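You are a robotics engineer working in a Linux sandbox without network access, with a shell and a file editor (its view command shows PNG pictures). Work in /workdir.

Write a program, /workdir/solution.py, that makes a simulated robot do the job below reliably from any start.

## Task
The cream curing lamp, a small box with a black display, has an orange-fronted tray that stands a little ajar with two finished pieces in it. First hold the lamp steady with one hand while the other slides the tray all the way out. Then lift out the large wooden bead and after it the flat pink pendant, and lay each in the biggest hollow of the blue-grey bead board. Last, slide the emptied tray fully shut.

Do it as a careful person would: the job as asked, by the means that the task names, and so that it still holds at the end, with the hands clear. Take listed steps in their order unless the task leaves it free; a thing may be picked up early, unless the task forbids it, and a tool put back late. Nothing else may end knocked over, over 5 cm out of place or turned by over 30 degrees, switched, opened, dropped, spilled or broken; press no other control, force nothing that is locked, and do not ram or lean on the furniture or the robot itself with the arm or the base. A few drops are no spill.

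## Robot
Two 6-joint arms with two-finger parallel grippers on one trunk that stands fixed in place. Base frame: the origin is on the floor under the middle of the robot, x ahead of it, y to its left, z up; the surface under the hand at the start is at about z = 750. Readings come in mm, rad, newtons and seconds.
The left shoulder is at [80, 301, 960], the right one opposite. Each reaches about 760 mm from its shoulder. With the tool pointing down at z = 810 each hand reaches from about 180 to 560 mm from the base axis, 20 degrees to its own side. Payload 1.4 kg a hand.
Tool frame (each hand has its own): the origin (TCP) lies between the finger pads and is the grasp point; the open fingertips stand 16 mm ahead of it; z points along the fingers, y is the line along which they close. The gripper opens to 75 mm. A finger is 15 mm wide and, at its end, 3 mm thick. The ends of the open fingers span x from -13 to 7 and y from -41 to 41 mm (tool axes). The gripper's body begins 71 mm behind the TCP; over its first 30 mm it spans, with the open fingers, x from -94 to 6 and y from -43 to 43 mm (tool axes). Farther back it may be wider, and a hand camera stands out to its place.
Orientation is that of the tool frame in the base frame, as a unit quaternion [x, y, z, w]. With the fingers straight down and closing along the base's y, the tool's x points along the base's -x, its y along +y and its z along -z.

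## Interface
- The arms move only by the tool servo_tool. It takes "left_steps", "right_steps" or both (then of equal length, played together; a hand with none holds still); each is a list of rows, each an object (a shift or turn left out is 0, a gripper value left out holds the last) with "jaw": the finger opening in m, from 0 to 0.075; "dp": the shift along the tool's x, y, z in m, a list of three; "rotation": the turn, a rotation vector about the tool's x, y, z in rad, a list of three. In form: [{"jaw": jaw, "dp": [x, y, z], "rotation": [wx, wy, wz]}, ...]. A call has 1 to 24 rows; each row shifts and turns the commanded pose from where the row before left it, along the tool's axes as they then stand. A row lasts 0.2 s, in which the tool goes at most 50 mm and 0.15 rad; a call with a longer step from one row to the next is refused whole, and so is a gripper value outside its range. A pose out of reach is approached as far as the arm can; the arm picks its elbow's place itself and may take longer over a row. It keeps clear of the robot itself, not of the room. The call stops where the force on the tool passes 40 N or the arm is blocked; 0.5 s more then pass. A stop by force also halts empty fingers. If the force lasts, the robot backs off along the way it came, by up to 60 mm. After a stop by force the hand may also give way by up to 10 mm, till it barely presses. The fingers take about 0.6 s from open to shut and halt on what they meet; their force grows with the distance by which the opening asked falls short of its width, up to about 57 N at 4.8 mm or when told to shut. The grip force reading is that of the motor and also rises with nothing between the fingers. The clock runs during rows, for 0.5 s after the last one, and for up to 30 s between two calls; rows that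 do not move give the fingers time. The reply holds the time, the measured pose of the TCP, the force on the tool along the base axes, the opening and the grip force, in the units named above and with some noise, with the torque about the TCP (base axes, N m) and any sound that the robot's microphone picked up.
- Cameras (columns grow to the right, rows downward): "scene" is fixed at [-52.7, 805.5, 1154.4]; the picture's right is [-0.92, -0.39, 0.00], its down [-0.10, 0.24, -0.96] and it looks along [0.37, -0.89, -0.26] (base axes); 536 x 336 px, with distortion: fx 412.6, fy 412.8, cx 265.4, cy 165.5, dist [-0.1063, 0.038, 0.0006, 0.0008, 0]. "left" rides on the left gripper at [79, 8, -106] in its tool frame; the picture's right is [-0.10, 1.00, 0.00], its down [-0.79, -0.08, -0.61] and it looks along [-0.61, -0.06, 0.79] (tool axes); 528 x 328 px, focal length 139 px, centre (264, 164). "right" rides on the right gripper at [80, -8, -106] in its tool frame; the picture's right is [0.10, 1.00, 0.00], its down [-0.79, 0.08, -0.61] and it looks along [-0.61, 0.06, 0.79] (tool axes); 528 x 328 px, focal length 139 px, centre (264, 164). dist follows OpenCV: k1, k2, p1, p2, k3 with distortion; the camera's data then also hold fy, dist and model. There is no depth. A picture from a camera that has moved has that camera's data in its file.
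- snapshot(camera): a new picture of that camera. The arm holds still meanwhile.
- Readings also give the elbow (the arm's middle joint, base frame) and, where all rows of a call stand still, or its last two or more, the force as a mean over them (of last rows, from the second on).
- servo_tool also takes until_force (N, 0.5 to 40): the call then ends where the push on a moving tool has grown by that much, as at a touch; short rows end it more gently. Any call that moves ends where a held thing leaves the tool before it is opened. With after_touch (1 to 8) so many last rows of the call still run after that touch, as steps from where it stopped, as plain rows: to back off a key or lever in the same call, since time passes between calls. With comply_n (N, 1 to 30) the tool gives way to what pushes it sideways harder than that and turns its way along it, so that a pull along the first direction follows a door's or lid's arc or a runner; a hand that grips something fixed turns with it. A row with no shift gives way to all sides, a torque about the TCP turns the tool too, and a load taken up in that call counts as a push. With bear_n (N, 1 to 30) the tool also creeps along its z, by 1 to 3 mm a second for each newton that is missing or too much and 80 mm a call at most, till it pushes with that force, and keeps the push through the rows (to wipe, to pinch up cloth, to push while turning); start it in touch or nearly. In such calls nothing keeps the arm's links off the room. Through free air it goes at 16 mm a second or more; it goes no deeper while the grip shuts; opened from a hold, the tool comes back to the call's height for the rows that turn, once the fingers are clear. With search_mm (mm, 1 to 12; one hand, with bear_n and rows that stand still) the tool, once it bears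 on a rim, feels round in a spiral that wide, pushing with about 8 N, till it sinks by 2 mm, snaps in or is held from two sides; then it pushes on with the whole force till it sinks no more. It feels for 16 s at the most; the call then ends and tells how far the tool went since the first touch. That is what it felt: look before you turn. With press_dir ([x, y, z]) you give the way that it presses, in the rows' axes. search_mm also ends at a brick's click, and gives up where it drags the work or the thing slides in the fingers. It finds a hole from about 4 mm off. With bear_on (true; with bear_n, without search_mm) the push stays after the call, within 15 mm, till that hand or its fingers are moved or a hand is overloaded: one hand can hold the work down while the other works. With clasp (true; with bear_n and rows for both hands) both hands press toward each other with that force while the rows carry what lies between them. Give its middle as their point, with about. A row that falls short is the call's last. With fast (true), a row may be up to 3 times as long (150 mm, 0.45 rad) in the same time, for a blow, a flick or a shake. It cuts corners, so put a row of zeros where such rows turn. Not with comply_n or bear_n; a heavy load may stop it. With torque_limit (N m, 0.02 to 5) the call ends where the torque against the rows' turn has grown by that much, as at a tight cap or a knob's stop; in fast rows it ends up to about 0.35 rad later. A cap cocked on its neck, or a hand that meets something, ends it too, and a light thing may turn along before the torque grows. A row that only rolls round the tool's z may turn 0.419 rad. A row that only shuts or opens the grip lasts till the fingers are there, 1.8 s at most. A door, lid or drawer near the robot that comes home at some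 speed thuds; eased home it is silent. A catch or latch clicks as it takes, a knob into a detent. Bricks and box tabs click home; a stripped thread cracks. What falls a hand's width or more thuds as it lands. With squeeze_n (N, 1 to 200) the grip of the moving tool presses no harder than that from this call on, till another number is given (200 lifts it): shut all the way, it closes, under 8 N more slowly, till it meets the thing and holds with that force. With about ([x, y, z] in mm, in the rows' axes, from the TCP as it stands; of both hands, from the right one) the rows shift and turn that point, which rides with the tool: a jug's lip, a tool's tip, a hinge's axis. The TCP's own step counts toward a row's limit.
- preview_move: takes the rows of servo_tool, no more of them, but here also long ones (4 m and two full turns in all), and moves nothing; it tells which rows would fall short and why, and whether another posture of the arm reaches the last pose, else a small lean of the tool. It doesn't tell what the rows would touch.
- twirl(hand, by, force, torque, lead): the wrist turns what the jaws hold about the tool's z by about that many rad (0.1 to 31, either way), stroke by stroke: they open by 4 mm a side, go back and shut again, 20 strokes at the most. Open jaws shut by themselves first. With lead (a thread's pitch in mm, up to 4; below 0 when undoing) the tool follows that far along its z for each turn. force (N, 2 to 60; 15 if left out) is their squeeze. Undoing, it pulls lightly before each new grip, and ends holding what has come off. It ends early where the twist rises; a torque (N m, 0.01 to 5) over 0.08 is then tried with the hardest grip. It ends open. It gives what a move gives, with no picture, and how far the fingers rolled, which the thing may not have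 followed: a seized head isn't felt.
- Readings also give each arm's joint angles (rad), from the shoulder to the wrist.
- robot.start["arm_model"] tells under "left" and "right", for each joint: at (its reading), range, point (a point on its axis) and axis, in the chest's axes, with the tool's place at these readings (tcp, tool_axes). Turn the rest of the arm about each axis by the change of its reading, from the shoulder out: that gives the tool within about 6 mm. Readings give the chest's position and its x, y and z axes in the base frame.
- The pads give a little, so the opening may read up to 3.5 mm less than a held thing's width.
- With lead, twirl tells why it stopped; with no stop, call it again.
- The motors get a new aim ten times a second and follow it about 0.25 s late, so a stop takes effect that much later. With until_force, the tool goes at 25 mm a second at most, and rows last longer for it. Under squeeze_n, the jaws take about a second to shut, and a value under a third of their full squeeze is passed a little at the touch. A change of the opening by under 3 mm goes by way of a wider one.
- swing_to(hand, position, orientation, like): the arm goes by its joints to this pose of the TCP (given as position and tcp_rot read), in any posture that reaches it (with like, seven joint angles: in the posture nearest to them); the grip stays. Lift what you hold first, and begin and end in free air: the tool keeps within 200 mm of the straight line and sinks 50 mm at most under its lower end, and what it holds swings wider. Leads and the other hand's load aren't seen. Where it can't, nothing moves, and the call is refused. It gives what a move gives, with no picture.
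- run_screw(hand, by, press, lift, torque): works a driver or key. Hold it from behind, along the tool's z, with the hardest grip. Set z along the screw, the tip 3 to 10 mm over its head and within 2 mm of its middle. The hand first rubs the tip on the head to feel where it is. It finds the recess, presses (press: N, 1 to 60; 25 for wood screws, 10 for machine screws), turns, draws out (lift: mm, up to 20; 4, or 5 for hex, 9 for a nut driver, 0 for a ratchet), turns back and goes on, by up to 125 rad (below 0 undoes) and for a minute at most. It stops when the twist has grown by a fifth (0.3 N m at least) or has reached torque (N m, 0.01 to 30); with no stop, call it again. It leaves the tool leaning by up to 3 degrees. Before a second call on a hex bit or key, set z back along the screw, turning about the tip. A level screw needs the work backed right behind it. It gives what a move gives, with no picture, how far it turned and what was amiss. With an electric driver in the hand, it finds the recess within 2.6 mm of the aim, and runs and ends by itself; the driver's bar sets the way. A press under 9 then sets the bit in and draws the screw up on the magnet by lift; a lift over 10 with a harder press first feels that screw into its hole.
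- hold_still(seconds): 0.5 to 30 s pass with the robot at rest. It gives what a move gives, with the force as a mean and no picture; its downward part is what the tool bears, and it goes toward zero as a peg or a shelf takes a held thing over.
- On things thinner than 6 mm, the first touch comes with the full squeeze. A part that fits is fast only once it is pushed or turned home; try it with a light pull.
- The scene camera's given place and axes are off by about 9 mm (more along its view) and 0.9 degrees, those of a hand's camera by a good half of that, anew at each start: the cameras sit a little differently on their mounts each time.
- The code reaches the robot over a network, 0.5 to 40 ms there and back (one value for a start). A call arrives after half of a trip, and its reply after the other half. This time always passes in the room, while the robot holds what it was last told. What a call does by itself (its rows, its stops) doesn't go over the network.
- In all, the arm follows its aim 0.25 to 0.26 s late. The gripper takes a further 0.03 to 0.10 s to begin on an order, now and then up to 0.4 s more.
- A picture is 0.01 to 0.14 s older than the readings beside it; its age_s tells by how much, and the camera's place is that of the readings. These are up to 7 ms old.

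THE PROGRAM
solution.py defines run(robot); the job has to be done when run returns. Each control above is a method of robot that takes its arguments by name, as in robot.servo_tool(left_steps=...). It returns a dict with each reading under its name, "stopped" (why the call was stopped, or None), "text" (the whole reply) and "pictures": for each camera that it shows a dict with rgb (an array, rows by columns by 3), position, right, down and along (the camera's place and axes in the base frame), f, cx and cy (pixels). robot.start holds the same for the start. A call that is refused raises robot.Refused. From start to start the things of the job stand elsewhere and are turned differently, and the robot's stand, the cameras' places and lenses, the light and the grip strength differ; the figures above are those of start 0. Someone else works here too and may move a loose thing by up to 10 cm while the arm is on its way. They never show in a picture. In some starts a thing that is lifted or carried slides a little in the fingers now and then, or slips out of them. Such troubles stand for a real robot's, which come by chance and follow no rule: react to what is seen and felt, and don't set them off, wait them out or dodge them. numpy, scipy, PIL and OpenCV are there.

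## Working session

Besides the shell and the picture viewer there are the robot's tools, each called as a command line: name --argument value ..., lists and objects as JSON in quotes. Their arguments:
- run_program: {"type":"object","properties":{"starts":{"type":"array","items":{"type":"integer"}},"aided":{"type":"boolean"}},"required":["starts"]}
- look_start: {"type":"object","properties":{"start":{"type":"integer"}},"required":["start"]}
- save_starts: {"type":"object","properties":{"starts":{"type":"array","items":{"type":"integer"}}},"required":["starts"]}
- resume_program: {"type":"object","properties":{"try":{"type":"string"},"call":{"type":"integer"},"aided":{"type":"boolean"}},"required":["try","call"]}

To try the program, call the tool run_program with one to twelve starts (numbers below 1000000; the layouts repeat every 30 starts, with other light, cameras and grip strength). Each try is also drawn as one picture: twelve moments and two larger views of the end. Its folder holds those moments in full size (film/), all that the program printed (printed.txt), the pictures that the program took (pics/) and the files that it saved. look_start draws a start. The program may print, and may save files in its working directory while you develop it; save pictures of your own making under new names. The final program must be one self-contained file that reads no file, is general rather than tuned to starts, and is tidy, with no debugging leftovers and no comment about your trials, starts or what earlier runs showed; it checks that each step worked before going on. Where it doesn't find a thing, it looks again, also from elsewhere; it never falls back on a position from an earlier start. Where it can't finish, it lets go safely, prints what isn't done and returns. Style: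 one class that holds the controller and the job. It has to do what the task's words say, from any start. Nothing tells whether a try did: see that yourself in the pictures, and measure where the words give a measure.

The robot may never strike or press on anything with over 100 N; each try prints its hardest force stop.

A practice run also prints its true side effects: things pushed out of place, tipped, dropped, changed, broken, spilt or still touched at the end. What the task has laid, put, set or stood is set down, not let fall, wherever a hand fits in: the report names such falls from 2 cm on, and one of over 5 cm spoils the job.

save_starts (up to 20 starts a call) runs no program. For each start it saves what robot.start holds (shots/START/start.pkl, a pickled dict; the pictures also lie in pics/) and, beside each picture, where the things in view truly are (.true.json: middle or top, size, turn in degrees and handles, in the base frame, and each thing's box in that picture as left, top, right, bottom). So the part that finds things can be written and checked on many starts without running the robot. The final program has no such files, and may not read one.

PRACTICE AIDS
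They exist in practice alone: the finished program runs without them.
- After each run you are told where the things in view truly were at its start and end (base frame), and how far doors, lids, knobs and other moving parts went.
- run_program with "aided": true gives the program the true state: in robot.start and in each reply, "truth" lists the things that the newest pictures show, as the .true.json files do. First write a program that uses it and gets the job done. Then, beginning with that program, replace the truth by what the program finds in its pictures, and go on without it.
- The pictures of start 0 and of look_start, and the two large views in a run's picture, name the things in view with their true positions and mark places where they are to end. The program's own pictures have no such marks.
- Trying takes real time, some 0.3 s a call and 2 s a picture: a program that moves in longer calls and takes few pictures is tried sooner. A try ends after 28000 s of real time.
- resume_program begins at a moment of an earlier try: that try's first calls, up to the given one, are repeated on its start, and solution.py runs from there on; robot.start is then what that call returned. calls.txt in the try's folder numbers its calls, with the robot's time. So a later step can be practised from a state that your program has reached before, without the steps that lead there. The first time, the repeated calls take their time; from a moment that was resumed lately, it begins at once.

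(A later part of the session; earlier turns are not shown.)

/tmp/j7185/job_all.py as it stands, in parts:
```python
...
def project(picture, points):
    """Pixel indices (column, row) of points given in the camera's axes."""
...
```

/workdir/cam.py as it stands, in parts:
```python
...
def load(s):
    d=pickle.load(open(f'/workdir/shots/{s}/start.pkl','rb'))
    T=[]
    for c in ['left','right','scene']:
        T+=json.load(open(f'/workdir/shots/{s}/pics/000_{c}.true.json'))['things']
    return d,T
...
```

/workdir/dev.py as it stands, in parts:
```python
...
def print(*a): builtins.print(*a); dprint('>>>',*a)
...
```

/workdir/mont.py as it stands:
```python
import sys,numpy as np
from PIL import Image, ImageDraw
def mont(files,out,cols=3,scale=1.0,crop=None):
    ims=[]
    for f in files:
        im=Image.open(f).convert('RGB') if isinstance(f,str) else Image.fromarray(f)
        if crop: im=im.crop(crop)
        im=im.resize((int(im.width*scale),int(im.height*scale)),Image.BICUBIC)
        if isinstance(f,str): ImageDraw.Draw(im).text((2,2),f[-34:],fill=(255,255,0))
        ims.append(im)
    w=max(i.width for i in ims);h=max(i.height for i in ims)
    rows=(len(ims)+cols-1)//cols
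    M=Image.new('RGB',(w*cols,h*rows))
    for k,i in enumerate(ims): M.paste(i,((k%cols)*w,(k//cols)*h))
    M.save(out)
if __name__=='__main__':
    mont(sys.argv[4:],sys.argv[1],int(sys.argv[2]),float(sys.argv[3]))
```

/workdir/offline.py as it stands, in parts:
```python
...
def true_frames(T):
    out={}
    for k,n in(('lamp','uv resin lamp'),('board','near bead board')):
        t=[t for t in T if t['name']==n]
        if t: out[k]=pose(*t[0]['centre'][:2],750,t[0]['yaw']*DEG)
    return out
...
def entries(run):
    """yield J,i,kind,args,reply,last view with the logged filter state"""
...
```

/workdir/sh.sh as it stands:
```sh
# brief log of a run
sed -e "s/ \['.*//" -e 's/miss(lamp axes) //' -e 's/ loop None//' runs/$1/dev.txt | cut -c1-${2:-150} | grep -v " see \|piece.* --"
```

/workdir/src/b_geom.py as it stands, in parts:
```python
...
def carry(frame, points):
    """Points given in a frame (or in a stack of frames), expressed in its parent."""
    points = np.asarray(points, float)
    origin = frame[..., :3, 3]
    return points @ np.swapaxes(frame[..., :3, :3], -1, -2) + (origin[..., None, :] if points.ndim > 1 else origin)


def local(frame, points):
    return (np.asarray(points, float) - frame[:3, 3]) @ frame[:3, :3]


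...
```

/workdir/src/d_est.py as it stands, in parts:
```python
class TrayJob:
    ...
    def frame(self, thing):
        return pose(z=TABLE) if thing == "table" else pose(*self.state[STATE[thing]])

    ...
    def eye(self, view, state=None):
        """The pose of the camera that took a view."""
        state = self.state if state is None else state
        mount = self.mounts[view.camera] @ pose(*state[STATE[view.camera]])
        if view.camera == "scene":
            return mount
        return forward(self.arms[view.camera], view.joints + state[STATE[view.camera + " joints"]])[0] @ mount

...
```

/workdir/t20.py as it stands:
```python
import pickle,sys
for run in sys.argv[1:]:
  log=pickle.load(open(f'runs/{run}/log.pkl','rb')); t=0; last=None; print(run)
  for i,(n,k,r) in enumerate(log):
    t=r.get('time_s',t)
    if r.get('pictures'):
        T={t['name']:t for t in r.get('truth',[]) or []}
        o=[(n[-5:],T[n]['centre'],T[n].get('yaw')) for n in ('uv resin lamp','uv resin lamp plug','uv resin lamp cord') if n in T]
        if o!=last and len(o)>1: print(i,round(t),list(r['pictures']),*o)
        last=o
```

run_program --starts '[21,25,28,14,20,27,5,0]' --aided true

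```text
start 21: the program ran to its end; ended at 340 s after 180 calls; force stops 0; side effects: none; picture: runs/030_start21/film.png
truly, at the start (base frame, mm): uv resin lamp middle [392.0, -23.0, 790.0], turned -11.0 degrees; uv lamp tray middle [384.0, -64.0, 768.0], slid to 20.0 (shut 0.0, open 95.0); large wooden bead middle [362.0, -60.0, 771.0], turned -10.0 degrees; near bead board big well top [638.0, -171.0, 754.0], turned -90.0 degrees; resin pendant middle [399.0, -61.0, 766.0], turned -10.0 degrees; uv lamp start key middle [426.0, -60.0, 829.0], slid to -0.0 (shut 0.0, open 2.0); uv resin lamp cord middle [419.0, 66.0, 769.0]; uv resin lamp plug middle [436.0, 68.0, 771.0], turned -92.0 degrees; clear elastic spool middle [576.0, -269.0, 770.0], turned -90.0 degrees; hair claw jaw middle [576.0, -376.0, 767.0], turned to -0.0 degrees (shut 0.0, open 38.0); orange segment hair claw middle [577.0, -373.0, 757.0], turned -90.0 degrees; cotton drawstring pouch middle [585.0, -383.0, 752.0], its own corners [[524.0, -336.0, 756.0], [526.0, -434.0, 756.0], [637.0, -434.0, 750.0], [642.0, -345.0, 752.0]], 100% lying open; lid middle [555.0, -525.0, 815.0], turned -90.0 degrees; near bead board middle [593.0, -171.0, 757.0], turned -90.0 degrees; pouch drawstring middle [631.0, -333.0, 753.0]; jar of blue pony beads middle [555.0, -525.0, 784.0], turned -90.0 degrees
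truly, at the end (base frame, mm): uv resin lamp middle [392.0, -23.0, 790.0], turned -11.0 degrees; uv lamp tray middle [388.0, -44.0, 768.0], slid to 0.0 (shut 0.0, open 95.0); large wooden bead middle [637.0, -191.0, 761.0], turned 21.0 degrees; near bead board big well top [638.0, -171.0, 754.0], turned -90.0 degrees; resin pendant middle [643.0, -151.0, 756.0], turned -59.0 degrees; lid middle [555.0, -525.0, 815.0], turned -90.0 degrees; jar of blue pony beads middle [555.0, -525.0, 784.0], turned -90.0 degrees; lid middle [555.0, -600.0, 815.0], turned -90.0 degrees; hair claw jaw middle [576.0, -376.0, 767.0], turned to -0.0 degrees (shut 0.0, open 38.0); orange segment hair claw middle [577.0, -373.0, 757.0], turned -90.0 degrees; cotton drawstring pouch middle [585.0, -383.0, 752.0], its own corners [[524.0, -336.0, 756.0], [526.0, -434.0, 756.0], [637.0, -434.0, 750.0], [642.0, -345.0, 752.0]], 100% lying open; jar of lilac round beads middle [555.0, -600.0, 784.0], turned -90.0 degrees; resin pendant middle [573.0, 339.0, 752.0], turned -85.0 degrees; clear elastic spool middle [576.0, -269.0, 770.0], turned -90.0 degrees; resin pendant middle [563.0, 304.0, 752.0], turned -60.0 degrees; dial middle [560.0, 620.0, 798.0], turned to 0.0 degrees (shut 0.0, open 355.0)
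truly, parts that move: uv lamp tray slides from 0 (shut) to 95 (open) mm: 20 at the start, -0 to 95 on the way, 0 at the end; uv lamp start key slides from 0 (shut) to 2 (open) mm: -0 at the start, -0 to -0 on the way, -0 at the end; hair claw jaw turns from 0 (shut) to 38 (open) degrees: -0 at the start, -0 to -0 on the way, -0 at the end; tweezer arm turns from 0 (shut) to 8 (open) degrees: -0 at the start, -0 to -0 on the way, -0 at the end; dial turns from 0 (shut) to 355 (open) degrees: 0 at the start, 0 to 0 on the way, 0 at the end; cleaner start key slides from 0 (shut) to 2 (open) mm: -0 at the start, -0 to -0 on the way, -0 at the end
The job is done.

start 25: the program ran to its end; ended at 346 s after 171 calls; force stops 0; side effects: none; picture: runs/030_start25/film.png
truly, at the start (base frame, mm): uv resin lamp middle [520.0, 123.0, 790.0], turned -118.0 degrees; uv lamp tray middle [483.0, 143.0, 768.0], slid to 20.0 (shut 0.0, open 95.0); large wooden bead middle [494.0, 162.0, 771.0], turned -118.0 degrees; near bead board big well top [596.0, -200.0, 754.0], turned -139.0 degrees; resin pendant middle [481.0, 127.0, 766.0], turned -118.0 degrees; uv lamp start key middle [475.0, 102.0, 829.0], slid to -0.0 (shut 0.0, open 2.0); clear elastic spool middle [481.0, -217.0, 770.0], turned -139.0 degrees; hair claw jaw middle [425.0, -320.0, 767.0], turned to -0.0 degrees (shut 0.0, open 38.0); lid middle [304.0, -410.0, 815.0], turned -135.0 degrees; orange segment hair claw middle [427.0, -318.0, 757.0], turned -135.0 degrees; near bead board middle [566.0, -166.0, 757.0], turned -139.0 degrees; cotton drawstring pouch middle [426.0, -331.0, 752.0], its own corners [[416.0, -254.0, 756.0], [348.0, -325.0, 756.0], [427.0, -404.0,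 750.0], [493.0, -344.0, 752.0]], 100% lying open; jar of blue pony beads middle [304.0, -410.0, 784.0], turned -135.0 degrees; white triangle scoop middle [609.0, -72.0, 770.0], turned 67.0 degrees; uv resin lamp plug middle [607.0, 53.0, 771.0], turned -133.0 degrees; lid middle [251.0, -463.0, 815.0], turned -135.0 degrees
truly, at the end (base frame, mm): uv resin lamp middle [520.0, 123.0, 790.0], turned -118.0 degrees; uv lamp tray middle [501.0, 133.0, 768.0], slid to -0.0 (shut 0.0, open 95.0); large wooden bead middle [579.0, -213.0, 761.0], turned -173.0 degrees; near bead board big well top [596.0, -200.0, 754.0], turned -139.0 degrees; resin pendant middle [606.0, -189.0, 756.0], turned 135.0 degrees; lid middle [251.0, -463.0, 815.0], turned -135.0 degrees; lid middle [304.0, -410.0, 815.0], turned -135.0 degrees; jar of lilac round beads middle [251.0, -463.0, 784.0], turned -135.0 degrees; jar of blue pony beads middle [304.0, -410.0, 784.0], turned -135.0 degrees; teaspoon middle [318.0, -481.0, 757.0], turned -131.0 degrees; hair claw jaw middle [425.0, -320.0, 767.0], turned to -0.0 degrees (shut 0.0, open 38.0); cotton drawstring pouch middle [426.0, -331.0, 752.0], its own corners [[416.0, -254.0, 756.0], [348.0, -325.0, 756.0], [427.0, -404.0, 750.0], [493.0, -344.0, 752.0]], 100% lying open; orange segment hair claw middle [427.0, -318.0, 757.0], turned -135.0 degrees; kitchen scale middle [184.0, -629.0, 759.0], turned -135.0 degrees; kitchen scale tare button middle [84.0, -607.0, 769.0], slid to -0.0 (shut 0.0, open 2.0); jade bead strand middle [431.0, -616.0, 760.0]
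truly, parts that move: uv lamp tray slides from 0 (shut) to 95 (open) mm: 20 at the start, -0 to 95 on the way, -0 at the end; uv lamp start key slides from 0 (shut) to 2 (open) mm: -0 at the start, -0 to -0 on the way, -0 at the end; hair claw jaw turns from 0 (shut) to 38 (open) degrees: -0 at the start, -0 to -0 on the way, -0 at the end; cleaner start key slides from 0 (shut) to 2 (open) mm: -0 at the start, -0 to -0 on the way, -0 at the end; tweezer arm turns from 0 (shut) to 8 (open) degrees: -0 at the start, -0 to -0 on the way, -0 at the end; kitchen scale tare button slides from 0 (shut) to 2 (open) mm: -0 at the start, -0 to -0 on the way, -0 at the end
The job is done.

start 28: the program ran to its end; ended at 324 s after 159 calls; force stops 0; side effects: none; picture: runs/030_start28/film.png
truly, at the start (base frame, mm): uv resin lamp middle [551.0, 69.0, 790.0], turned -111.0 degrees; uv lamp tray middle [512.0, 84.0, 768.0], slid to 20.0 (shut 0.0, open 95.0); large wooden bead middle [520.0, 104.0, 771.0], turned -111.0 degrees; near bead board big well top [464.0, -188.0, 754.0], turned -49.0 degrees; resin pendant middle [511.0, 68.0, 766.0], turned -111.0 degrees; white triangle scoop middle [337.0, -174.0, 770.0], turned 157.0 degrees; near bead board middle [431.0, -217.0, 757.0], turned -49.0 degrees; clear elastic spool middle [482.0, -303.0, 770.0], turned -49.0 degrees; hair claw jaw middle [354.0, -390.0, 767.0], turned to -0.0 degrees (shut 0.0, open 38.0); orange segment hair claw middle [356.0, -389.0, 757.0], turned -135.0 degrees; cotton drawstring pouch middle [355.0, -402.0, 752.0], its own corners [[345.0, -325.0, 756.0], [277.0, -396.0, 756.0], [356.0, -475.0, 750.0], [423.0, -415.0, 752.0]], 100% lying open; lid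 middle [233.0, -481.0, 815.0], turned -135.0 degrees; jar of blue pony beads middle [233.0, -481.0, 784.0], turned -135.0 degrees
truly, at the end (base frame, mm): uv resin lamp middle [551.0, 69.0, 790.0], turned -111.0 degrees; uv lamp tray middle [530.0, 77.0, 768.0], slid to -0.0 (shut 0.0, open 95.0); large wooden bead middle [450.0, -174.0, 761.0], turned -161.0 degrees; near bead board big well top [464.0, -188.0, 754.0], turned -49.0 degrees; resin pendant middle [479.0, -205.0, 756.0], turned -106.0 degrees; lid middle [233.0, -481.0, 815.0], turned -135.0 degrees; jar of blue pony beads middle [233.0, -481.0, 784.0], turned -135.0 degrees; lid middle [180.0, -534.0, 815.0], turned -135.0 degrees; hair claw jaw middle [354.0, -390.0, 767.0], turned to -0.0 degrees (shut 0.0, open 38.0); cotton drawstring pouch middle [355.0, -402.0, 752.0], its own corners [[345.0, -325.0, 756.0], [277.0, -396.0, 756.0], [356.0, -475.0, 750.0], [423.0, -415.0, 752.0]], 100% lying open; orange segment hair claw middle [356.0, -389.0, 757.0], turned -135.0 degrees; pouch drawstring middle [336.0, -472.0, 752.0]; jar of lilac round beads middle [180.0, -534.0, 784.0], turned -135.0 degrees; teaspoon middle [247.0, -552.0, 757.0], turned -131.0 degrees; clear elastic spool middle [482.0, -303.0, 770.0], turned -49.0 degrees; white triangle scoop middle [337.0, -174.0, 770.0], turned 157.0 degrees
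truly, parts that move: uv lamp tray slides from 0 (shut) to 95 (open) mm: 20 at the start, -0 to 95 on the way, -0 at the end; hair claw jaw turns from 0 (shut) to 38 (open) degrees: -0 at the start, -0 to -0 on the way, -0 at the end; tweezer arm turns from 0 (shut) to 8 (open) degrees: -0 at the start, -0 to -0 on the way, -0 at the end; uv lamp start key slides from 0 (shut) to 2 (open) mm: -0 at the start, -0 to -0 on the way, -0 at the end; cleaner lid turns from 0 (shut) to 102 (open) degrees: -0 at the start, -0 to -0 on the way, -0 at the end; cleaner start key slides from 0 (shut) to 2 (open) mm: -0 at the start, -0 to -0 on the way, -0 at the end
The job is done.

start 14: the program ran to its end; ended at 350 s after 170 calls; force stops 0; side effects: uv lamp plug tipped; picture: runs/030_start14/film.png
truly, at the start (base frame, mm): uv resin lamp middle [535.0, 115.0, 790.0], turned -59.0 degrees; uv lamp tray middle [499.0, 93.0, 768.0], slid to 20.0 (shut 0.0, open 95.0); large wooden bead middle [488.0, 112.0, 771.0], turned -59.0 degrees; near bead board big well top [630.0, -165.0, 754.0], turned -126.0 degrees; resin pendant middle [511.0, 83.0, 766.0], turned -59.0 degrees; hair claw jaw middle [425.0, -320.0, 767.0], turned to -0.0 degrees (shut 0.0, open 38.0); clear elastic spool middle [521.0, -207.0, 770.0], turned -126.0 degrees; lid middle [304.0, -410.0, 815.0], turned -135.0 degrees; orange segment hair claw middle [427.0, -318.0, 757.0], turned -135.0 degrees; cotton drawstring pouch middle [426.0, -331.0, 752.0], its own corners [[416.0, -254.0, 756.0], [348.0, -325.0, 756.0], [427.0, -404.0, 750.0], [494.0, -344.0, 752.0]], 100% lying open; uv lamp start key middle [530.0, 65.0, 829.0], slid to -0.0 (shut 0.0, open 2.0);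 jar of blue pony beads middle [304.0, -410.0, 784.0], turned -135.0 degrees; near bead board middle [594.0, -138.0, 757.0], turned -126.0 degrees; pouch drawstring middle [407.0, -401.0, 752.0]; lid middle [251.0, -463.0, 815.0], turned -135.0 degrees; white triangle scoop middle [615.0, -37.0, 770.0], turned 80.0 degrees
truly, at the end (base frame, mm): uv resin lamp middle [536.0, 115.0, 790.0], turned -59.0 degrees; uv lamp tray middle [517.0, 103.0, 768.0], slid to 0.0 (shut 0.0, open 95.0); large wooden bead middle [611.0, -189.0, 761.0], turned -73.0 degrees; near bead board big well top [630.0, -165.0, 754.0], turned -126.0 degrees; resin pendant middle [653.0, -147.0, 756.0], turned -83.0 degrees; lid middle [251.0, -463.0, 815.0], turned -135.0 degrees; lid middle [304.0, -410.0, 815.0], turned -135.0 degrees; jar of lilac round beads middle [251.0, -463.0, 784.0], turned -135.0 degrees; jar of blue pony beads middle [304.0, -410.0, 784.0], turned -135.0 degrees; teaspoon middle [318.0, -481.0, 757.0], turned -131.0 degrees; kitchen scale middle [184.0, -629.0, 759.0], turned -135.0 degrees; hair claw jaw middle [425.0, -320.0, 767.0], turned to -0.0 degrees (shut 0.0, open 38.0); kitchen scale tare button middle [84.0, -607.0, 769.0], slid to -0.0 (shut 0.0, open 2.0); cotton drawstring pouch middle [426.0, -331.0, 752.0], its own corners [[416.0, -254.0, 756.0], [348.0, -325.0, 756.0], [427.0, -404.0, 750.0], [494.0, -344.0, 752.0]], 100% lying open; orange segment hair claw middle [427.0, -318.0, 757.0], turned -135.0 degrees; jade bead strand middle [431.0, -616.0, 760.0]
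truly, parts that move: uv lamp tray slides from 0 (shut) to 95 (open) mm: 20 at the start, -0 to 95 on the way, 0 at the end; hair claw jaw turns from 0 (shut) to 38 (open) degrees: -0 at the start, -0 to -0 on the way, -0 at the end; uv lamp start key slides from 0 (shut) to 2 (open) mm: -0 at the start, -0 to -0 on the way, -0 at the end; cleaner start key slides from 0 (shut) to 2 (open) mm: -0 at the start, -0 to -0 on the way, -0 at the end; tweezer arm turns from 0 (shut) to 8 (open) degrees: -0 at the start, -0 to -0 on the way, -0 at the end; kitchen scale tare button slides from 0 (shut) to 2 (open) mm: -0 at the start, -0 to -0 on the way, -0 at the end
The job is done.

start 20: the program ran to its end; ended at 274 s after 133 calls; force stops 0; side effects: none; picture: runs/030_start20/film.png
truly, at the start (base frame, mm): uv resin lamp middle [330.0, -59.0, 790.0], turned 159.0 degrees; uv lamp tray middle [345.0, -20.0, 768.0], slid to 20.0 (shut 0.0, open 95.0); large wooden bead middle [366.0, -27.0, 771.0], turned 159.0 degrees; near bead board big well top [307.0, -316.0, 754.0], turned -34.0 degrees; resin pendant middle [329.0, -19.0, 766.0], turned 159.0 degrees; uv lamp start key middle [303.0, -17.0, 829.0], slid to -0.0 (shut 0.0, open 2.0); uv resin lamp plug middle [301.0, -185.0, 771.0], turned -125.0 degrees; uv resin lamp cord middle [313.0, -179.0, 774.0]; near bead board middle [282.0, -353.0, 757.0], turned -34.0 degrees; white triangle scoop middle [180.0, -336.0, 770.0], turned 172.0 degrees; clear elastic spool middle [354.0, -423.0, 770.0], turned -34.0 degrees; metal bangle middle [555.0, -117.0, 753.0], turned -135.0 degrees; cleaner start key middle [660.0, -224.0, 801.0], slid to -0.0 (shut 0.0, open 2.0); pouch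 drawstring middle [211.0, -540.0, 753.0]; long steel tweezers middle [530.0, -531.0, 780.0], turned 2.0 degrees; hair claw jaw middle [142.0, -532.0, 767.0], turned to -0.0 degrees (shut 0.0, open 38.0)
truly, at the end (base frame, mm): uv resin lamp middle [330.0, -59.0, 790.0], turned 159.0 degrees; uv lamp tray middle [338.0, -38.0, 768.0], slid to 0.0 (shut 0.0, open 95.0); large wooden bead middle [325.0, -327.0, 761.0], turned 178.0 degrees; near bead board big well top [307.0, -316.0, 754.0], turned -34.0 degrees; resin pendant middle [286.0, -306.0, 756.0], turned 117.0 degrees; near bead board middle [282.0, -353.0, 757.0], turned -34.0 degrees; clear elastic spool middle [354.0, -423.0, 770.0], turned -34.0 degrees; white triangle scoop middle [180.0, -336.0, 770.0], turned 172.0 degrees; pouch drawstring middle [211.0, -540.0, 753.0]; hair claw jaw middle [142.0, -532.0, 767.0], turned to -0.0 degrees (shut 0.0, open 38.0); orange segment hair claw middle [144.0, -530.0, 757.0], turned -135.0 degrees; cotton drawstring pouch middle [143.0, -543.0, 752.0], its own corners [[133.0, -467.0, 756.0], [65.0, -538.0, 756.0], [144.0, -616.0, 750.0], [211.0, -556.0, 752.0]], 100% lying open; uv resin lamp plug middle [301.0, -185.0, 771.0], turned -125.0 degrees; uv resin lamp cord middle [313.0, -179.0, 774.0]; pouch drawstring middle [124.0, -614.0, 752.0]; long steel tweezers middle [530.0, -531.0, 780.0], turned 2.0 degrees
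truly, parts that move: uv lamp tray slides from 0 (shut) to 95 (open) mm: 20 at the start, -0 to 95 on the way, 0 at the end; uv lamp start key slides from 0 (shut) to 2 (open) mm: -0 at the start, -0 to -0 on the way, -0 at the end; cleaner start key slides from 0 (shut) to 2 (open) mm: -0 at the start, -0 to -0 on the way, -0 at the end; hair claw jaw turns from 0 (shut) to 38 (open) degrees: -0 at the start, -0 to -0 on the way, -0 at the end; tweezer arm turns from 0 (shut) to 8 (open) degrees: -0 at the start, -0 to -0 on the way, -0 at the end; cleaner lid turns from 0 (shut) to 102 (open) degrees: -0 at the start, -0 to -0 on the way, -0 at the end; dial turns from 0 (shut) to 355 (open) degrees: 0 at the start, 0 to 0 on the way, 0 at the end
The job is done.

start 27: the program ran to its end; ended at 294 s after 152 calls; force stops 0; side effects: uv lamp plug tipped; picture: runs/030_start27/film.png
truly, at the start (base frame, mm): uv resin lamp middle [322.0, -11.0, 790.0], turned 153.0 degrees; uv lamp tray middle [341.0, 27.0, 768.0], slid to 20.0 (shut 0.0, open 95.0); large wooden bead middle [361.0, 17.0, 771.0], turned 153.0 degrees; near bead board big well top [274.0, -395.0, 754.0], turned -180.0 degrees; resin pendant middle [325.0, 29.0, 766.0], turned 153.0 degrees; uv lamp start key middle [300.0, 34.0, 829.0], slid to -0.0 (shut 0.0, open 2.0); uv resin lamp plug middle [281.0, -137.0, 771.0], turned -134.0 degrees; white triangle scoop middle [368.0, -307.0, 770.0], turned 26.0 degrees; uv resin lamp cord middle [303.0, -133.0, 770.0]; near bead board middle [274.0, -350.0, 757.0], turned -180.0 degrees; clear elastic spool middle [175.0, -332.0, 770.0], turned 180.0 degrees; metal bangle middle [555.0, -117.0, 753.0], turned -135.0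 degrees; cleaner start key middle [660.0, -224.0, 801.0], slid to -0.0 (shut 0.0, open 2.0); pouch drawstring middle [211.0, -540.0, 753.0]; long steel tweezers middle [530.0, -531.0, 780.0], turned 2.0 degrees; resin pendant middle [613.0, -41.0, 752.0], turned -105.0 degrees
truly, at the end (base frame, mm): uv resin lamp middle [322.0, -11.0, 790.0], turned 153.0 degrees; uv lamp tray middle [332.0, 9.0, 768.0], slid to 0.0 (shut 0.0, open 95.0); large wooden bead middle [297.0, -395.0, 761.0], turned 118.0 degrees; near bead board big well top [274.0, -395.0, 754.0], turned -180.0 degrees; resin pendant middle [256.0, -392.0, 756.0], turned -10.0 degrees; near bead board middle [274.0, -350.0, 757.0], turned -180.0 degrees; clear elastic spool middle [175.0, -332.0, 770.0], turned 180.0 degrees; white triangle scoop middle [368.0, -307.0, 770.0], turned 26.0 degrees; pouch drawstring middle [211.0, -540.0, 753.0]; hair claw jaw middle [142.0, -532.0, 767.0], turned to -0.0 degrees (shut 0.0, open 38.0); orange segment hair claw middle [144.0, -530.0, 757.0], turned -135.0 degrees; cotton drawstring pouch middle [143.0, -543.0, 752.0], its own corners [[133.0, -467.0, 756.0], [65.0, -538.0, 756.0], [144.0, -616.0, 750.0], [211.0, -556.0, 752.0]], 100% lying open; pouch drawstring middle [124.0, -614.0, 752.0]; long steel tweezers middle [530.0, -531.0, 780.0], turned 2.0 degrees; brown bead strand middle [177.0, -673.0, 760.0]; uv resin lamp cord middle [303.0, -136.0, 763.0]
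truly, parts that move: uv lamp tray slides from 0 (shut) to 95 (open) mm: 20 at the start, -0 to 95 on the way, 0 at the end; uv lamp start key slides from 0 (shut) to 2 (open) mm: -0 at the start, -0 to -0 on the way, -0 at the end; cleaner start key slides from 0 (shut) to 2 (open) mm: -0 at the start, -0 to -0 on the way, -0 at the end; tweezer arm turns from 0 (shut) to 8 (open) degrees: -0 at the start, -0 to -0 on the way, -0 at the end; hair claw jaw turns from 0 (shut) to 38 (open) degrees: -0 at the start, -0 to -0 on the way, -0 at the end; dial turns from 0 (shut) to 355 (open) degrees: 0 at the start, 0 to 0 on the way, 0 at the end
The job is done.

start 5: the program ran to its end; ended at 153 s after 66 calls; force stops 0; side effects: none; picture: runs/030_start5/film.png
truly, at the start (base frame, mm): uv resin lamp middle [391.0, -95.0, 790.0], turned 119.0 degrees; uv lamp tray middle [424.0, -77.0, 768.0], slid to 15.5 (shut 0.0, open 95.0); large wooden bead middle [438.0, -94.0, 771.0], turned 116.0 degrees; near bead board big well top [236.0, -440.0, 754.0], turned 152.0 degrees; resin pendant middle [416.0, -65.0, 766.0], turned 119.0 degrees; uv lamp start key middle [398.0, -45.0, 829.0], slid to -0.0 (shut 0.0, open 2.0); white triangle scoop middle [361.0, -407.0, 770.0], turned -2.0 degrees; near bead board middle [257.0, -400.0, 757.0], turned 152.0 degrees; clear elastic spool middle [180.0, -338.0, 770.0], turned 151.0 degrees; uv resin lamp cord middle [433.0, -113.0, 770.0]; metal bangle middle [555.0, -187.0, 753.0], turned -135.0 degrees; uv resin lamp plug middle [541.0, -81.0, 773.0], turned -114.0 degrees; resin pendant middle [613.0, -112.0, 752.0], turned -105.0 degrees; resin pendant middle [645.0, -95.0, 752.0],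 turned -130.0 degrees; long steel tweezers middle [530.0, -602.0, 780.0], turned 2.0 degrees; cleaner lid middle [749.0, -325.0, 858.0], turned to -0.0 degrees (shut 0.0, open 102.0)
truly, at the end (base frame, mm): uv resin lamp middle [392.0, -95.0, 790.0], turned 119.0 degrees; uv lamp tray middle [425.0, -76.0, 768.0], slid to 15.9 (shut 0.0, open 95.0); large wooden bead middle [439.0, -94.0, 771.0], turned 116.0 degrees; near bead board big well top [236.0, -440.0, 754.0], turned 152.0 degrees; resin pendant middle [417.0, -64.0, 766.0], turned 119.0 degrees; near bead board middle [257.0, -400.0, 757.0], turned 152.0 degrees; clear elastic spool middle [180.0, -338.0, 770.0], turned 151.0 degrees; white triangle scoop middle [361.0, -407.0, 770.0], turned -2.0 degrees; hair claw jaw middle [142.0, -602.0, 767.0], turned to -0.0 degrees (shut 0.0, open 38.0); pouch drawstring middle [211.0, -611.0, 753.0]; orange segment hair claw middle [144.0, -601.0, 757.0], turned -135.0 degrees; cotton drawstring pouch middle [143.0, -614.0, 752.0], its own corners [[133.0, -537.0, 756.0], [65.0, -608.0, 756.0], [144.0, -687.0, 750.0], [211.0, -627.0, 752.0]], 100% lying open; pouch drawstring middle [124.0, -684.0, 752.0]; lid middle [21.0, -693.0, 815.0], turned -135.0 degrees; brown bead strand middle [177.0, -743.0, 760.0]; long steel tweezers middle [530.0, -602.0, 780.0], turned 2.0 degrees
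truly, parts that move: uv lamp tray slides from 0 (shut) to 95 (open) mm: 15.5 at the start, 15.1 to 16.6 on the way, 15.9 at the end; uv lamp start key slides from 0 (shut) to 2 (open) mm: -0 at the start, -0 to -0 on the way, -0 at the end; cleaner lid turns from 0 (shut) to 102 (open) degrees: -0 at the start, -0 to -0 on the way, -0 at the end; hair claw jaw turns from 0 (shut) to 38 (open) degrees: -0 at the start, -0 to -0 on the way, -0 at the end; tweezer arm turns from 0 (shut) to 8 (open) degrees: -0 at the start, -0 to -0 on the way, -0 at the end
Trouble: the tray does not slide.
Trouble: the tray does not slide.
Not done: slide the tray out; lay the bead in the big hollow; lay the pendant in the big hollow; shut the tray; see that the bead still lies in the big hollow; see that the pendant still lies in the big hollow.

start 0: the program ran to its end; ended at 381 s after 197 calls; force stops 0; side effects: none; picture: runs/030_start0/film.png
truly, at the start (base frame, mm): uv resin lamp middle [414.0, 198.0, 790.0], turned -105.0 degrees; uv lamp tray middle [374.0, 209.0, 768.0], slid to 20.0 (shut 0.0, open 95.0); large wooden bead middle [379.0, 230.0, 771.0], turned -106.0 degrees; near bead board big well top [577.0, -124.0, 754.0], turned -109.0 degrees; resin pendant middle [375.0, 193.0, 766.0], turned -106.0 degrees; uv lamp start key middle [375.0, 167.0, 829.0], slid to -0.0 (shut 0.0, open 2.0); uv resin lamp plug middle [488.0, 317.0, 771.0], turned -94.0 degrees; uv resin lamp cord middle [481.0, 290.0, 763.0]; white triangle scoop middle [526.0, -6.0, 770.0], turned 97.0 degrees; near bead board middle [535.0, -109.0, 757.0], turned -109.0 degrees; resin pendant middle [563.0, 354.0, 752.0], turned -60.0 degrees; clear elastic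 spool middle [485.0, -196.0, 770.0], turned -110.0 degrees; metal bangle middle [575.0, 260.0, 753.0], turned -90.0 degrees; resin pendant middle [573.0, 389.0, 752.0], turned -85.0 degrees
truly, at the end (base frame, mm): uv resin lamp middle [414.0, 198.0, 790.0], turned -105.0 degrees; uv lamp tray middle [393.0, 204.0, 768.0], slid to 0.0 (shut 0.0, open 95.0); large wooden bead middle [566.0, -145.0, 761.0], turned -164.0 degrees; near bead board big well top [577.0, -124.0, 754.0], turned -109.0 degrees; resin pendant middle [583.0, -109.0, 756.0], turned -149.0 degrees; uv lamp start key middle [375.0, 167.0, 829.0], slid to -0.0 (shut 0.0, open 2.0); uv resin lamp plug middle [488.0, 317.0, 771.0], turned -94.0 degrees; uv resin lamp cord middle [481.0, 290.0, 763.0]; lid middle [555.0, -475.0, 815.0], turned -90.0 degrees; lid middle [555.0, -550.0, 815.0], turned -90.0 degrees; resin pendant middle [563.0, 354.0, 752.0], turned -60.0 degrees; jar of blue pony beads middle [555.0, -475.0, 784.0], turned -90.0 degrees; resin pendant middle [573.0, 389.0, 752.0], turned -85.0 degrees; jar of lilac round beads middle [555.0, -550.0, 784.0], turned -90.0 degrees; clear elastic spool middle [485.0, -196.0, 770.0], turned -110.0 degrees; metal bangle middle [575.0, 260.0, 753.0], turned -90.0 degrees
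truly, parts that move: uv lamp tray slides from 0 (shut) to 95 (open) mm: 20 at the start, -0 to 95 on the way, 0 at the end; uv lamp start key slides from 0 (shut) to 2 (open) mm: -0 at the start, -0 to -0 on the way, -0 at the end; dial turns from 0 (shut) to 355 (open) degrees: 0 at the start, 0 to 0 on the way, 0 at the end; hair claw jaw turns from 0 (shut) to 38 (open) degrees: -0 at the start, -0 to -0 on the way, -0 at the end; cleaner start key slides from 0 (shut) to 2 (open) mm: -0 at the start, -0 to -0 on the way, -0 at the end; cleaner lid turns from 0 (shut) to 102 (open) degrees: -0 at the start, -0 to -0 on the way, -0 at the end; tweezer arm turns from 0 (shut) to 8 (open) degrees: -0 at the start, -0 to -0 on the way, -0 at the end
The job is done.
```

```bash
cd /workdir && python3 t20.py 030_start14 030_start27 029_start14 | cut -c1-200 | awk '{k=$0; sub(/^[0-9]+ [0-9]+ \[[^]]*\]/,"",k); if(k!=l) print; l=k}' | grep "plug\|start" | head -50; for r in 030_start14 030_start27; do sh sh.sh $r 110 | grep -v "piece\|plan\|bend\|carry\|lay "; done
```

```text
030_start14
16 16 ['right'] (' lamp', [535.0, 115.0, 790.0], -59.0) (' plug', [632.0, 141.0, 771.0], -138.0) (' cord', [619.0, 152.0, 769.0], None)
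36 52 ['right'] (' lamp', [536.0, 115.0, 790.0], -59.0) (' plug', [632.0, 141.0, 771.0], -138.0) (' cord', [619.0, 152.0, 769.0], None)
209 278 ['right'] (' lamp', [536.0, 115.0, 790.0], -59.0) (' plug', [632.0, 141.0, 771.0], -138.0)
236 329 ['left'] (' lamp', [536.0, 115.0, 790.0], -59.0) (' plug', [639.0, 148.0, 771.0], -168.0) (' cord', [631.0, 157.0, 763.0], None)
030_start27
0 0 ['scene', 'right', 'left'] (' lamp', [322.0, -11.0, 790.0], 153.0) (' plug', [281.0, -137.0, 771.0], -134.0) (' cord', [303.0, -133.0, 770.0], None)
114 150 ['right'] (' lamp', [322.0, -11.0, 790.0], 153.0) (' plug', [281.0, -137.0, 771.0], -134.0)
129 170 ['right'] (' lamp', [322.0, -11.0, 790.0], 153.0) (' plug', [281.0, -137.0, 771.0], -134.0) (' cord', [303.0, -133.0, 770.0], None)
215 283 ['left'] (' lamp', [322.0, -11.0, 790.0], 153.0) (' plug', [282.0, -100.0, 774.0], 137.0) (' cord', [303.0, -136.0, 763.0], None)
029_start14
14 12 ['right'] (' lamp', [535.0, 115.0, 790.0], -59.0) (' plug', [632.0, 141.0, 771.0], -138.0) (' cord', [619.0, 152.0, 769.0], None)
32 44 ['right'] (' lamp', [536.0, 115.0, 790.0], -59.0) (' plug', [632.0, 141.0, 771.0], -138.0) (' cord', [619.0, 152.0, 769.0], None)
196 257 ['right'] (' lamp', [536.0, 115.0, 790.0], -59.0) (' plug', [632.0, 141.0, 771.0], -138.0)
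199 262 ['left'] (' lamp', [536.0, 115.0, 790.0], -59.0) (' plug', [632.0, 141.0, 771.0], -138.0) (' cord', [619.0, 152.0, 769.0], None)
[31 t43] hold left [ 1.6 -0.  -0.5] F [-0.9  0.2  6.8] slant 20.9 w 0.0
[43 t58] hook right [-0.1 -0.5  0. ] F [-0.9  4.8  2.3] slant 12.0 w 40.0
[45 t61] under way right [ 0.6 -2.7  1.1] F [ 0.1  6.1 -0.4] slant 10.7 w 40.0
[48 t66] leaned right [-0.   4.6 -0.7] F [ 0.6  3.2 -0.7] slant 8.1 w 40.0
[50 t68] leaned right [ 0.1  4.4 -1.3] F [ 0.3  5.  -2.1] slant 8.1 w 40.0
[73 t103] steady left 1.0 [16.9 44.2 94.1] 0.3
[81 t117] hold left [0.4 0.9 0.8] F [0.9 3.8 6.2] slant 17.1 w 0.0
[93 t128] lower right [ 1.1  1.3 -2.1] F [-0.1 -0.3  2.1] slant 22.9 w 35.0
[95 t128] pick right [ 1.2  0.6 -2.5] F [0.3 3.1 0.5] slant 22.9 w 35.0
[97 t130] gripped right [ 1.1  1.2 -1.5] F [-0.2  2.1  1. ] slant 22.9 w 18.0
[115 t157] lower right [ 0.5  1.4 -1.3] F [-0.6 -1.   2. ] slant 28.6 w 18.0
[141 t189] steady left 1.2 [-28.7  32.7  94.5] 0.4
[149 t202] hold left [-1.3 -0.4  1.8] F [1.4 1.1 5.7] slant 21.6 w 0.0
[159 t210] lower right [ 2.1  0.3 -0.7] F [ 1.  -5.5  2.8] slant 34.4 w 44.0
[161 t212] pick right [ 2.7 -0.3 -1.3] F [ 2.3 -7.   1.7] slant 34.4 w 47.0
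[163 t214] gripped right [ 2.3 -0.8 -1.2] F [ 0.4 -0.8  1.5] slant 34.4 w 25.8
[187 t246] lower right [-1.1 -0.9  0.7] F [-0.3  0.8  0.7] slant 34.4 w 25.8
[210 t278] steady left 1.3 [-31.3  31.3  94.5] 0.4
[217 t290] hold left [-0.3 -0.4  0.3] F [5.5 6.  7.9] slant 23.4 w 0.0
[223 t299] front right [ 0.9 -0.1  0.8] F [ 0.  -0.5  1.2] slant 18.0 w 0.0
[227 t307] leaned right [-0.2 -1.1  1. ] F [-0.2 -8.7  0.5] slant 17.7 w 0.0
>>> The job is done.
[32 t52] hold right [-0.7  0.1  0.8] F [ 1.9  0.9 12.9] slant 10.1 w 0.0
[41 t60] hook left [ 0.3 -2.1  0. ] F [ 0.6 -0.2  1.2] slant 3.8 w 40.1
[43 t63] under way left [-0.1 -1.8  2. ] F [-4.5  1.5 -1.5] slant 4.2 w 40.1
[46 t68] leaned left [ 0.1  3.3 -0.8] F [0.7 2.  1.7] slant 4.9 w 40.1
[70 t106] steady left 55.5 [64.8 23.2 92.7] 0.8
[82 t118] lower right [ 0.2 -1.  -3.1] F [0.3 2.8 0.8] slant 17.2 w 35.5
[84 t119] pick right [ 0.5  0.1 -3.3] F [-0.5 -1.3  0.3] slant 17.2 w 35.5
[86 t121] gripped right [ 0.3 -0.7 -4.3] F [ 0.6  6.2 -0.5] slant 17.2 w 17.8
[102 t140] lower right [ 2.8  0.3 -6.5] F [-0.4 -0.1  2.3] slant 17.2 w 18.0
[104 t141] lower right [ 2.8  0.3 -5.7] F [ 0.4 -0.3  1.7] slant 17.2 w 18.0
[106 t142] lower right [ 2.2  1.1 -5.1] F [-0.4 -0.5  0.9] slant 17.2 w 18.0
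[131 t170] steady left 78.8 [64.7 25.3 92.6] 0.8
[145 t184] lower right [-0.9 -0.9 -0. ] F [-0.7 -0.3  1.8] slant 11.5 w 43.7
[147 t185] pick right [-0.6 -0.8 -0.5] F [0.3 1.3 0.2] slant 11.5 w 43.7
[149 t187] gripped right [-1.5 -1.1 -1.4] F [-0.2  1.5  1.2] slant 11.5 w 25.7
[168 t209] lower right [ 0.9 -0.3 -2.3] F [-1.  -0.8  1.6] slant 11.5 w 25.7
[188 t231] steady right 0.4 [10.3 41.7 94.5] 0.2
[196 t250] hold right [0.7 0.1 1.7] F [ 2.7  1.7 10.1] slant 12.1 w 0.0
[202 t255] front left [-1.3 -0.5  1.5] F [6.7 2.2 1.8] slant 16.6 w 0.0
[206 t263] leaned left [-1.2 -2.5  0.9] F [ 3.4 -2.8  0.6] slant 16.7 w 0.0
>>> The job is done.
```

```bash
cd /workdir && ls runs/030_start14/film runs/030_start27/film; cat t39.py; grep -n "see" runs/030_start14/dev.txt | awk -F'[][ ]' '$2>=200' | cut -c1-70; grep "see" runs/030_start27/dev.txt | awk -F'[][ ]' '$2>=125' | cut -c1-50
```

```text
runs/030_start14/film:
00_0s.png
01_22s.png
02_48s.png
03_64s.png
04_84s.png
05_115s.png
06_136s.png
07_171s.png
08_208s.png
09_239s.png
10_299s.png
11_350s.png

runs/030_start27/film:
00_0s.png
01_20s.png
02_43s.png
03_63s.png
04_79s.png
05_97s.png
06_121s.png
07_145s.png
08_172s.png
09_207s.png
10_250s.png
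11_294s.png
"""crops round the plug: run idx ..."""
import pickle,sys,numpy as np,cv2
from mont import mont
ims=[]
for spec in sys.argv[1:]:
    run,idx=spec.split(':')
    log=pickle.load(open(f'runs/{run}/log.pkl','rb'))
    for a in idx.split(','):
        i=int(a)
        r=log[i][2]
        T={t['name']:t for t in r.get('truth',[]) or []}
        for c,p in r['pictures'].items():
            t=T.get('uv resin lamp cord') or T.get('uv resin lamp plug')
            P=np.array(t['centre'])-np.array(p['position'])
            x,y,z=P@np.array(p['right']),P@np.array(p['down']),P@np.array(p['along'])
            u,v=p['cx']+p['f']*x/z,p['cy']+p['f']*y/z
            h=int(p['f']*110/z)
            if not(0<u<528 and 0<v<328 and z>0): continue
            im=cv2.getRectSubPix(p['rgb'],(2*h,2*h),(u,v)); im=cv2.resize(im,(400,400),interpolation=cv2.INTER_CUBIC)
            cv2.putText(im,f'{run[-7:]} {i} {c}',(4,14),0,.5,(255,0,0),1); ims.append(im)
mont(ims,'/tmp/a.png',4,1)
73:[204 t267] see left lamp OK 0.96/81/0.76/d6 trav 95.1 94.2
76:[209 t278] see right lamp OK 0.91/80/0.95/d4 trav 95.1 94.2
78:[213 t285] see left lamp OK 0.96/84/0.90/d1 trav 95.7 94.2
80:[219 t290] see right lamp OK 0.94/82/0.94/d1 trav 95.1 94.2
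83:[236 t329] see left lamp OK 0.93/81/0.94/d1 trav 0.6 0.0
84:[241 t341] see right lamp -- 0.00/0/0.00/d0g trav None 0.0
85:[242 t341] see right board OK 0.80/70/0.57/d10
88:[248 t346] see right lamp -- 0.58/17/0.00/d8g trav None 0.0
89:[249 t346] see right board OK 0.79/56/0.52/d1
[129 t170] see right lamp OK 0.85/56/0.95/d2 trav 
[133 t172] see right lamp OK 0.83/54/0.95/d2 trav 
[137 t176] see right lamp OK 0.64/42/0.88/d2 trav 
[155 t198] see right board OK 0.86/61/0.66/d4
[158 t200] see right board OK 0.78/53/0.65/d4
[176 t217] see right lamp -- 0.00/0/0.00/d0 trav N
[177 t217] see right board OK 0.89/63/0.64/d4
[184 t227] see left lamp OK 0.95/80/0.94/d2 trav 9
[187 t231] see left lamp OK 0.72/63/0.88/d12 trav 
[191 t241] see right lamp OK 0.94/72/0.77/d4 trav 
[198 t250] see left lamp OK 0.80/71/0.87/d5 trav 9
[215 t283] see left lamp OK 0.93/82/0.94/d3 trav 0
[219 t291] see right lamp -- 0.00/0/0.00/d0 trav N
[220 t291] see right board OK 0.93/62/0.59/d3
[225 t292] see right lamp -- 0.00/0/0.00/d0 trav N
[226 t292] see right board OK 0.93/74/0.58/d3
```

```bash
cd /workdir && cat > t51.py <<'EOF'
"""crops round a lamp-frame point, using the filter's own camera estimate: run:idx,idx ... (point from first truth of plug)"""
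from offline import *
ims=[]
for spec in sys.argv[1:]:
    run,idx=spec.split(':'); idx=[int(a) for a in idx.split(',')]; P=None
    for J,i,n,k,r,v in entries(run):
        T={t['name']:t for t in J.truth or []}
        if P is None and 'uv resin lamp plug' in T and 'uv resin lamp' in T: P=local(true_frames(J.truth)['lamp'],T['uv resin lamp plug']['centre'])
        if i-1 in idx:
            c=local(J.eye(v),carry(J.frame('lamp'),P)); u=project(v.picture,c); h=max(int(v.picture['f']*100/max(c[2],30)),8)
            im=cv2.resize(cv2.getRectSubPix(v.picture['rgb'],(2*h,2*h),tuple(np.clip(u,0,530).tolist())),(300,300),interpolation=cv2.INTER_CUBIC)
            cv2.putText(im,f'{run[-7:]} {i-1} {v.camera}',(4,14),0,.5,(255,0,0),1); ims.append(im)
mont(ims,'/tmp/a.png',5,1)
EOF
python3 t51.py 030_start14:204,209,213,219,236 030_start27:129,155,176,184,187,191,198,215
```

```text
(no output)
```

View /tmp/a.png

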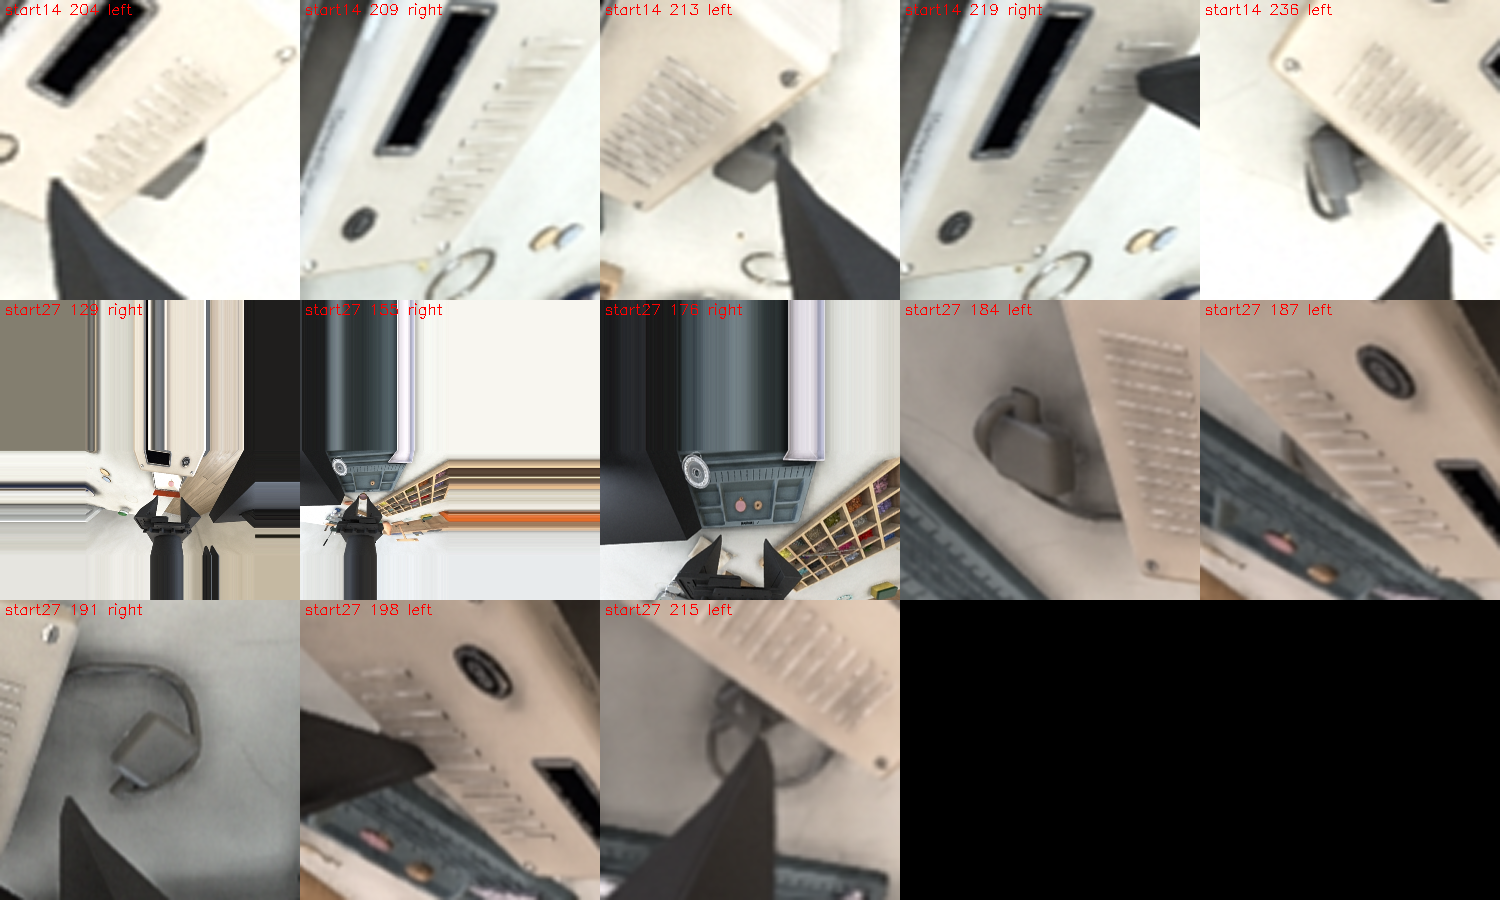

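```bash
cd /workdir && python3 - <<'EOF'
import pickle,numpy as np
np.set_printoptions(suppress=True,precision=1,linewidth=200)
log=pickle.load(open('runs/030_start27/log.pkl','rb')); c=0
for i,(n,k,r) in enumerate(log):
    if n in('state','note','piece','start'): continue
    c+=1
    if 186<=i<=208: print(i,'call',c,n,[(a,len(b)) if isinstance(b,list) else b for a,b in k.items()],r.get('time_s'),r.get('right_position'),r.get('right_contact_force'))
    if i==195: print([ (np.array(w['dp'])*1000,np.array(w['rotation'])*57.3) for w in k['right_steps']])
EOF
sed -n 125,140p runs/030_start27/calls.txt | cut -c1-120
```

```text
186 call 123 servo_tool [('left_steps', 12)] 231.1 [260.9, -414.4, 996.6] [0.0, -1.3, -0.7]
187 call 124 snapshot ['left'] None None None
189 call 125 servo_tool [('right_steps', 24)] 236.8 [351.1, -220.2, 926.1] [-1.4, -0.5, 1.3]
190 call 126 servo_tool [('right_steps', 16)] 240.6 [287.2, -39.4, 884.5] [-0.1, -3.1, 1.0]
191 call 127 snapshot ['right'] None None None
193 call 128 servo_tool [('right_steps', 1)] 246.1 [287.2, -39.3, 882.5] [0.5, 0.2, 0.3]
194 call 129 servo_tool [('right_steps', 3)] 247.3 [286.7, -37.6, 867.1] [0.3, 0.8, 2.2]
195 call 130 servo_tool [('right_steps', 1)] 248.0 [285.8, -39.1, 864.6] [0.5, -0.3, 1.3]
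[(array([1.4, 1.9, 1.4]), array([-0.4,  0.6,  0.1]))]
196 call 131 servo_tool [('right_steps', 9)] 250.3 [287.3, -39.7, 847.9] [-3.0, -0.3, 10.2]
198 call 132 snapshot ['left'] None None None
200 call 133 servo_tool [('left_steps', 1)] 251.7 [287.3, -39.7, 847.9] [-3.1, 0.3, 9.1]
201 call 134 servo_tool [('left_steps', 4)] 253.0 [287.3, -39.7, 847.9] [-3.4, -1.1, 9.9]
202 call 135 servo_tool [('left_steps', 7)] 255.0 [287.3, -39.7, 847.9] [-4.1, -0.7, 9.7]
204 call 136 servo_tool [('left_steps', 24)] 260.3 [287.4, -39.7, 847.9] [-4.1, 0.3, 9.6]
205 call 137 servo_tool [('left_steps', 5)] 261.8 [287.4, -39.7, 847.9] [-2.5, -0.4, 9.9]
206 call 138 servo_tool [('left_steps', 5)] 263.4 [287.4, -39.7, 847.9] [-2.6, -0.7, 10.0]
208 call 139 servo_tool [('left_steps', 5)] 264.9 [287.4, -39.7, 847.9] [-2.7, 0.0, 9.6]
125 236.8 s servo_tool
126 240.6 s servo_tool
127 240.6 s snapshot
128 246.1 s servo_tool
129 247.3 s servo_tool
130 248.0 s servo_tool
131 250.3 s servo_tool
132 250.4 s snapshot
133 251.7 s servo_tool
134 253.0 s servo_tool
135 255.0 s servo_tool
136 260.3 s servo_tool
137 261.8 s servo_tool
138 263.4 s servo_tool
139 264.9 s servo_tool
140 267.0 s servo_tool
```

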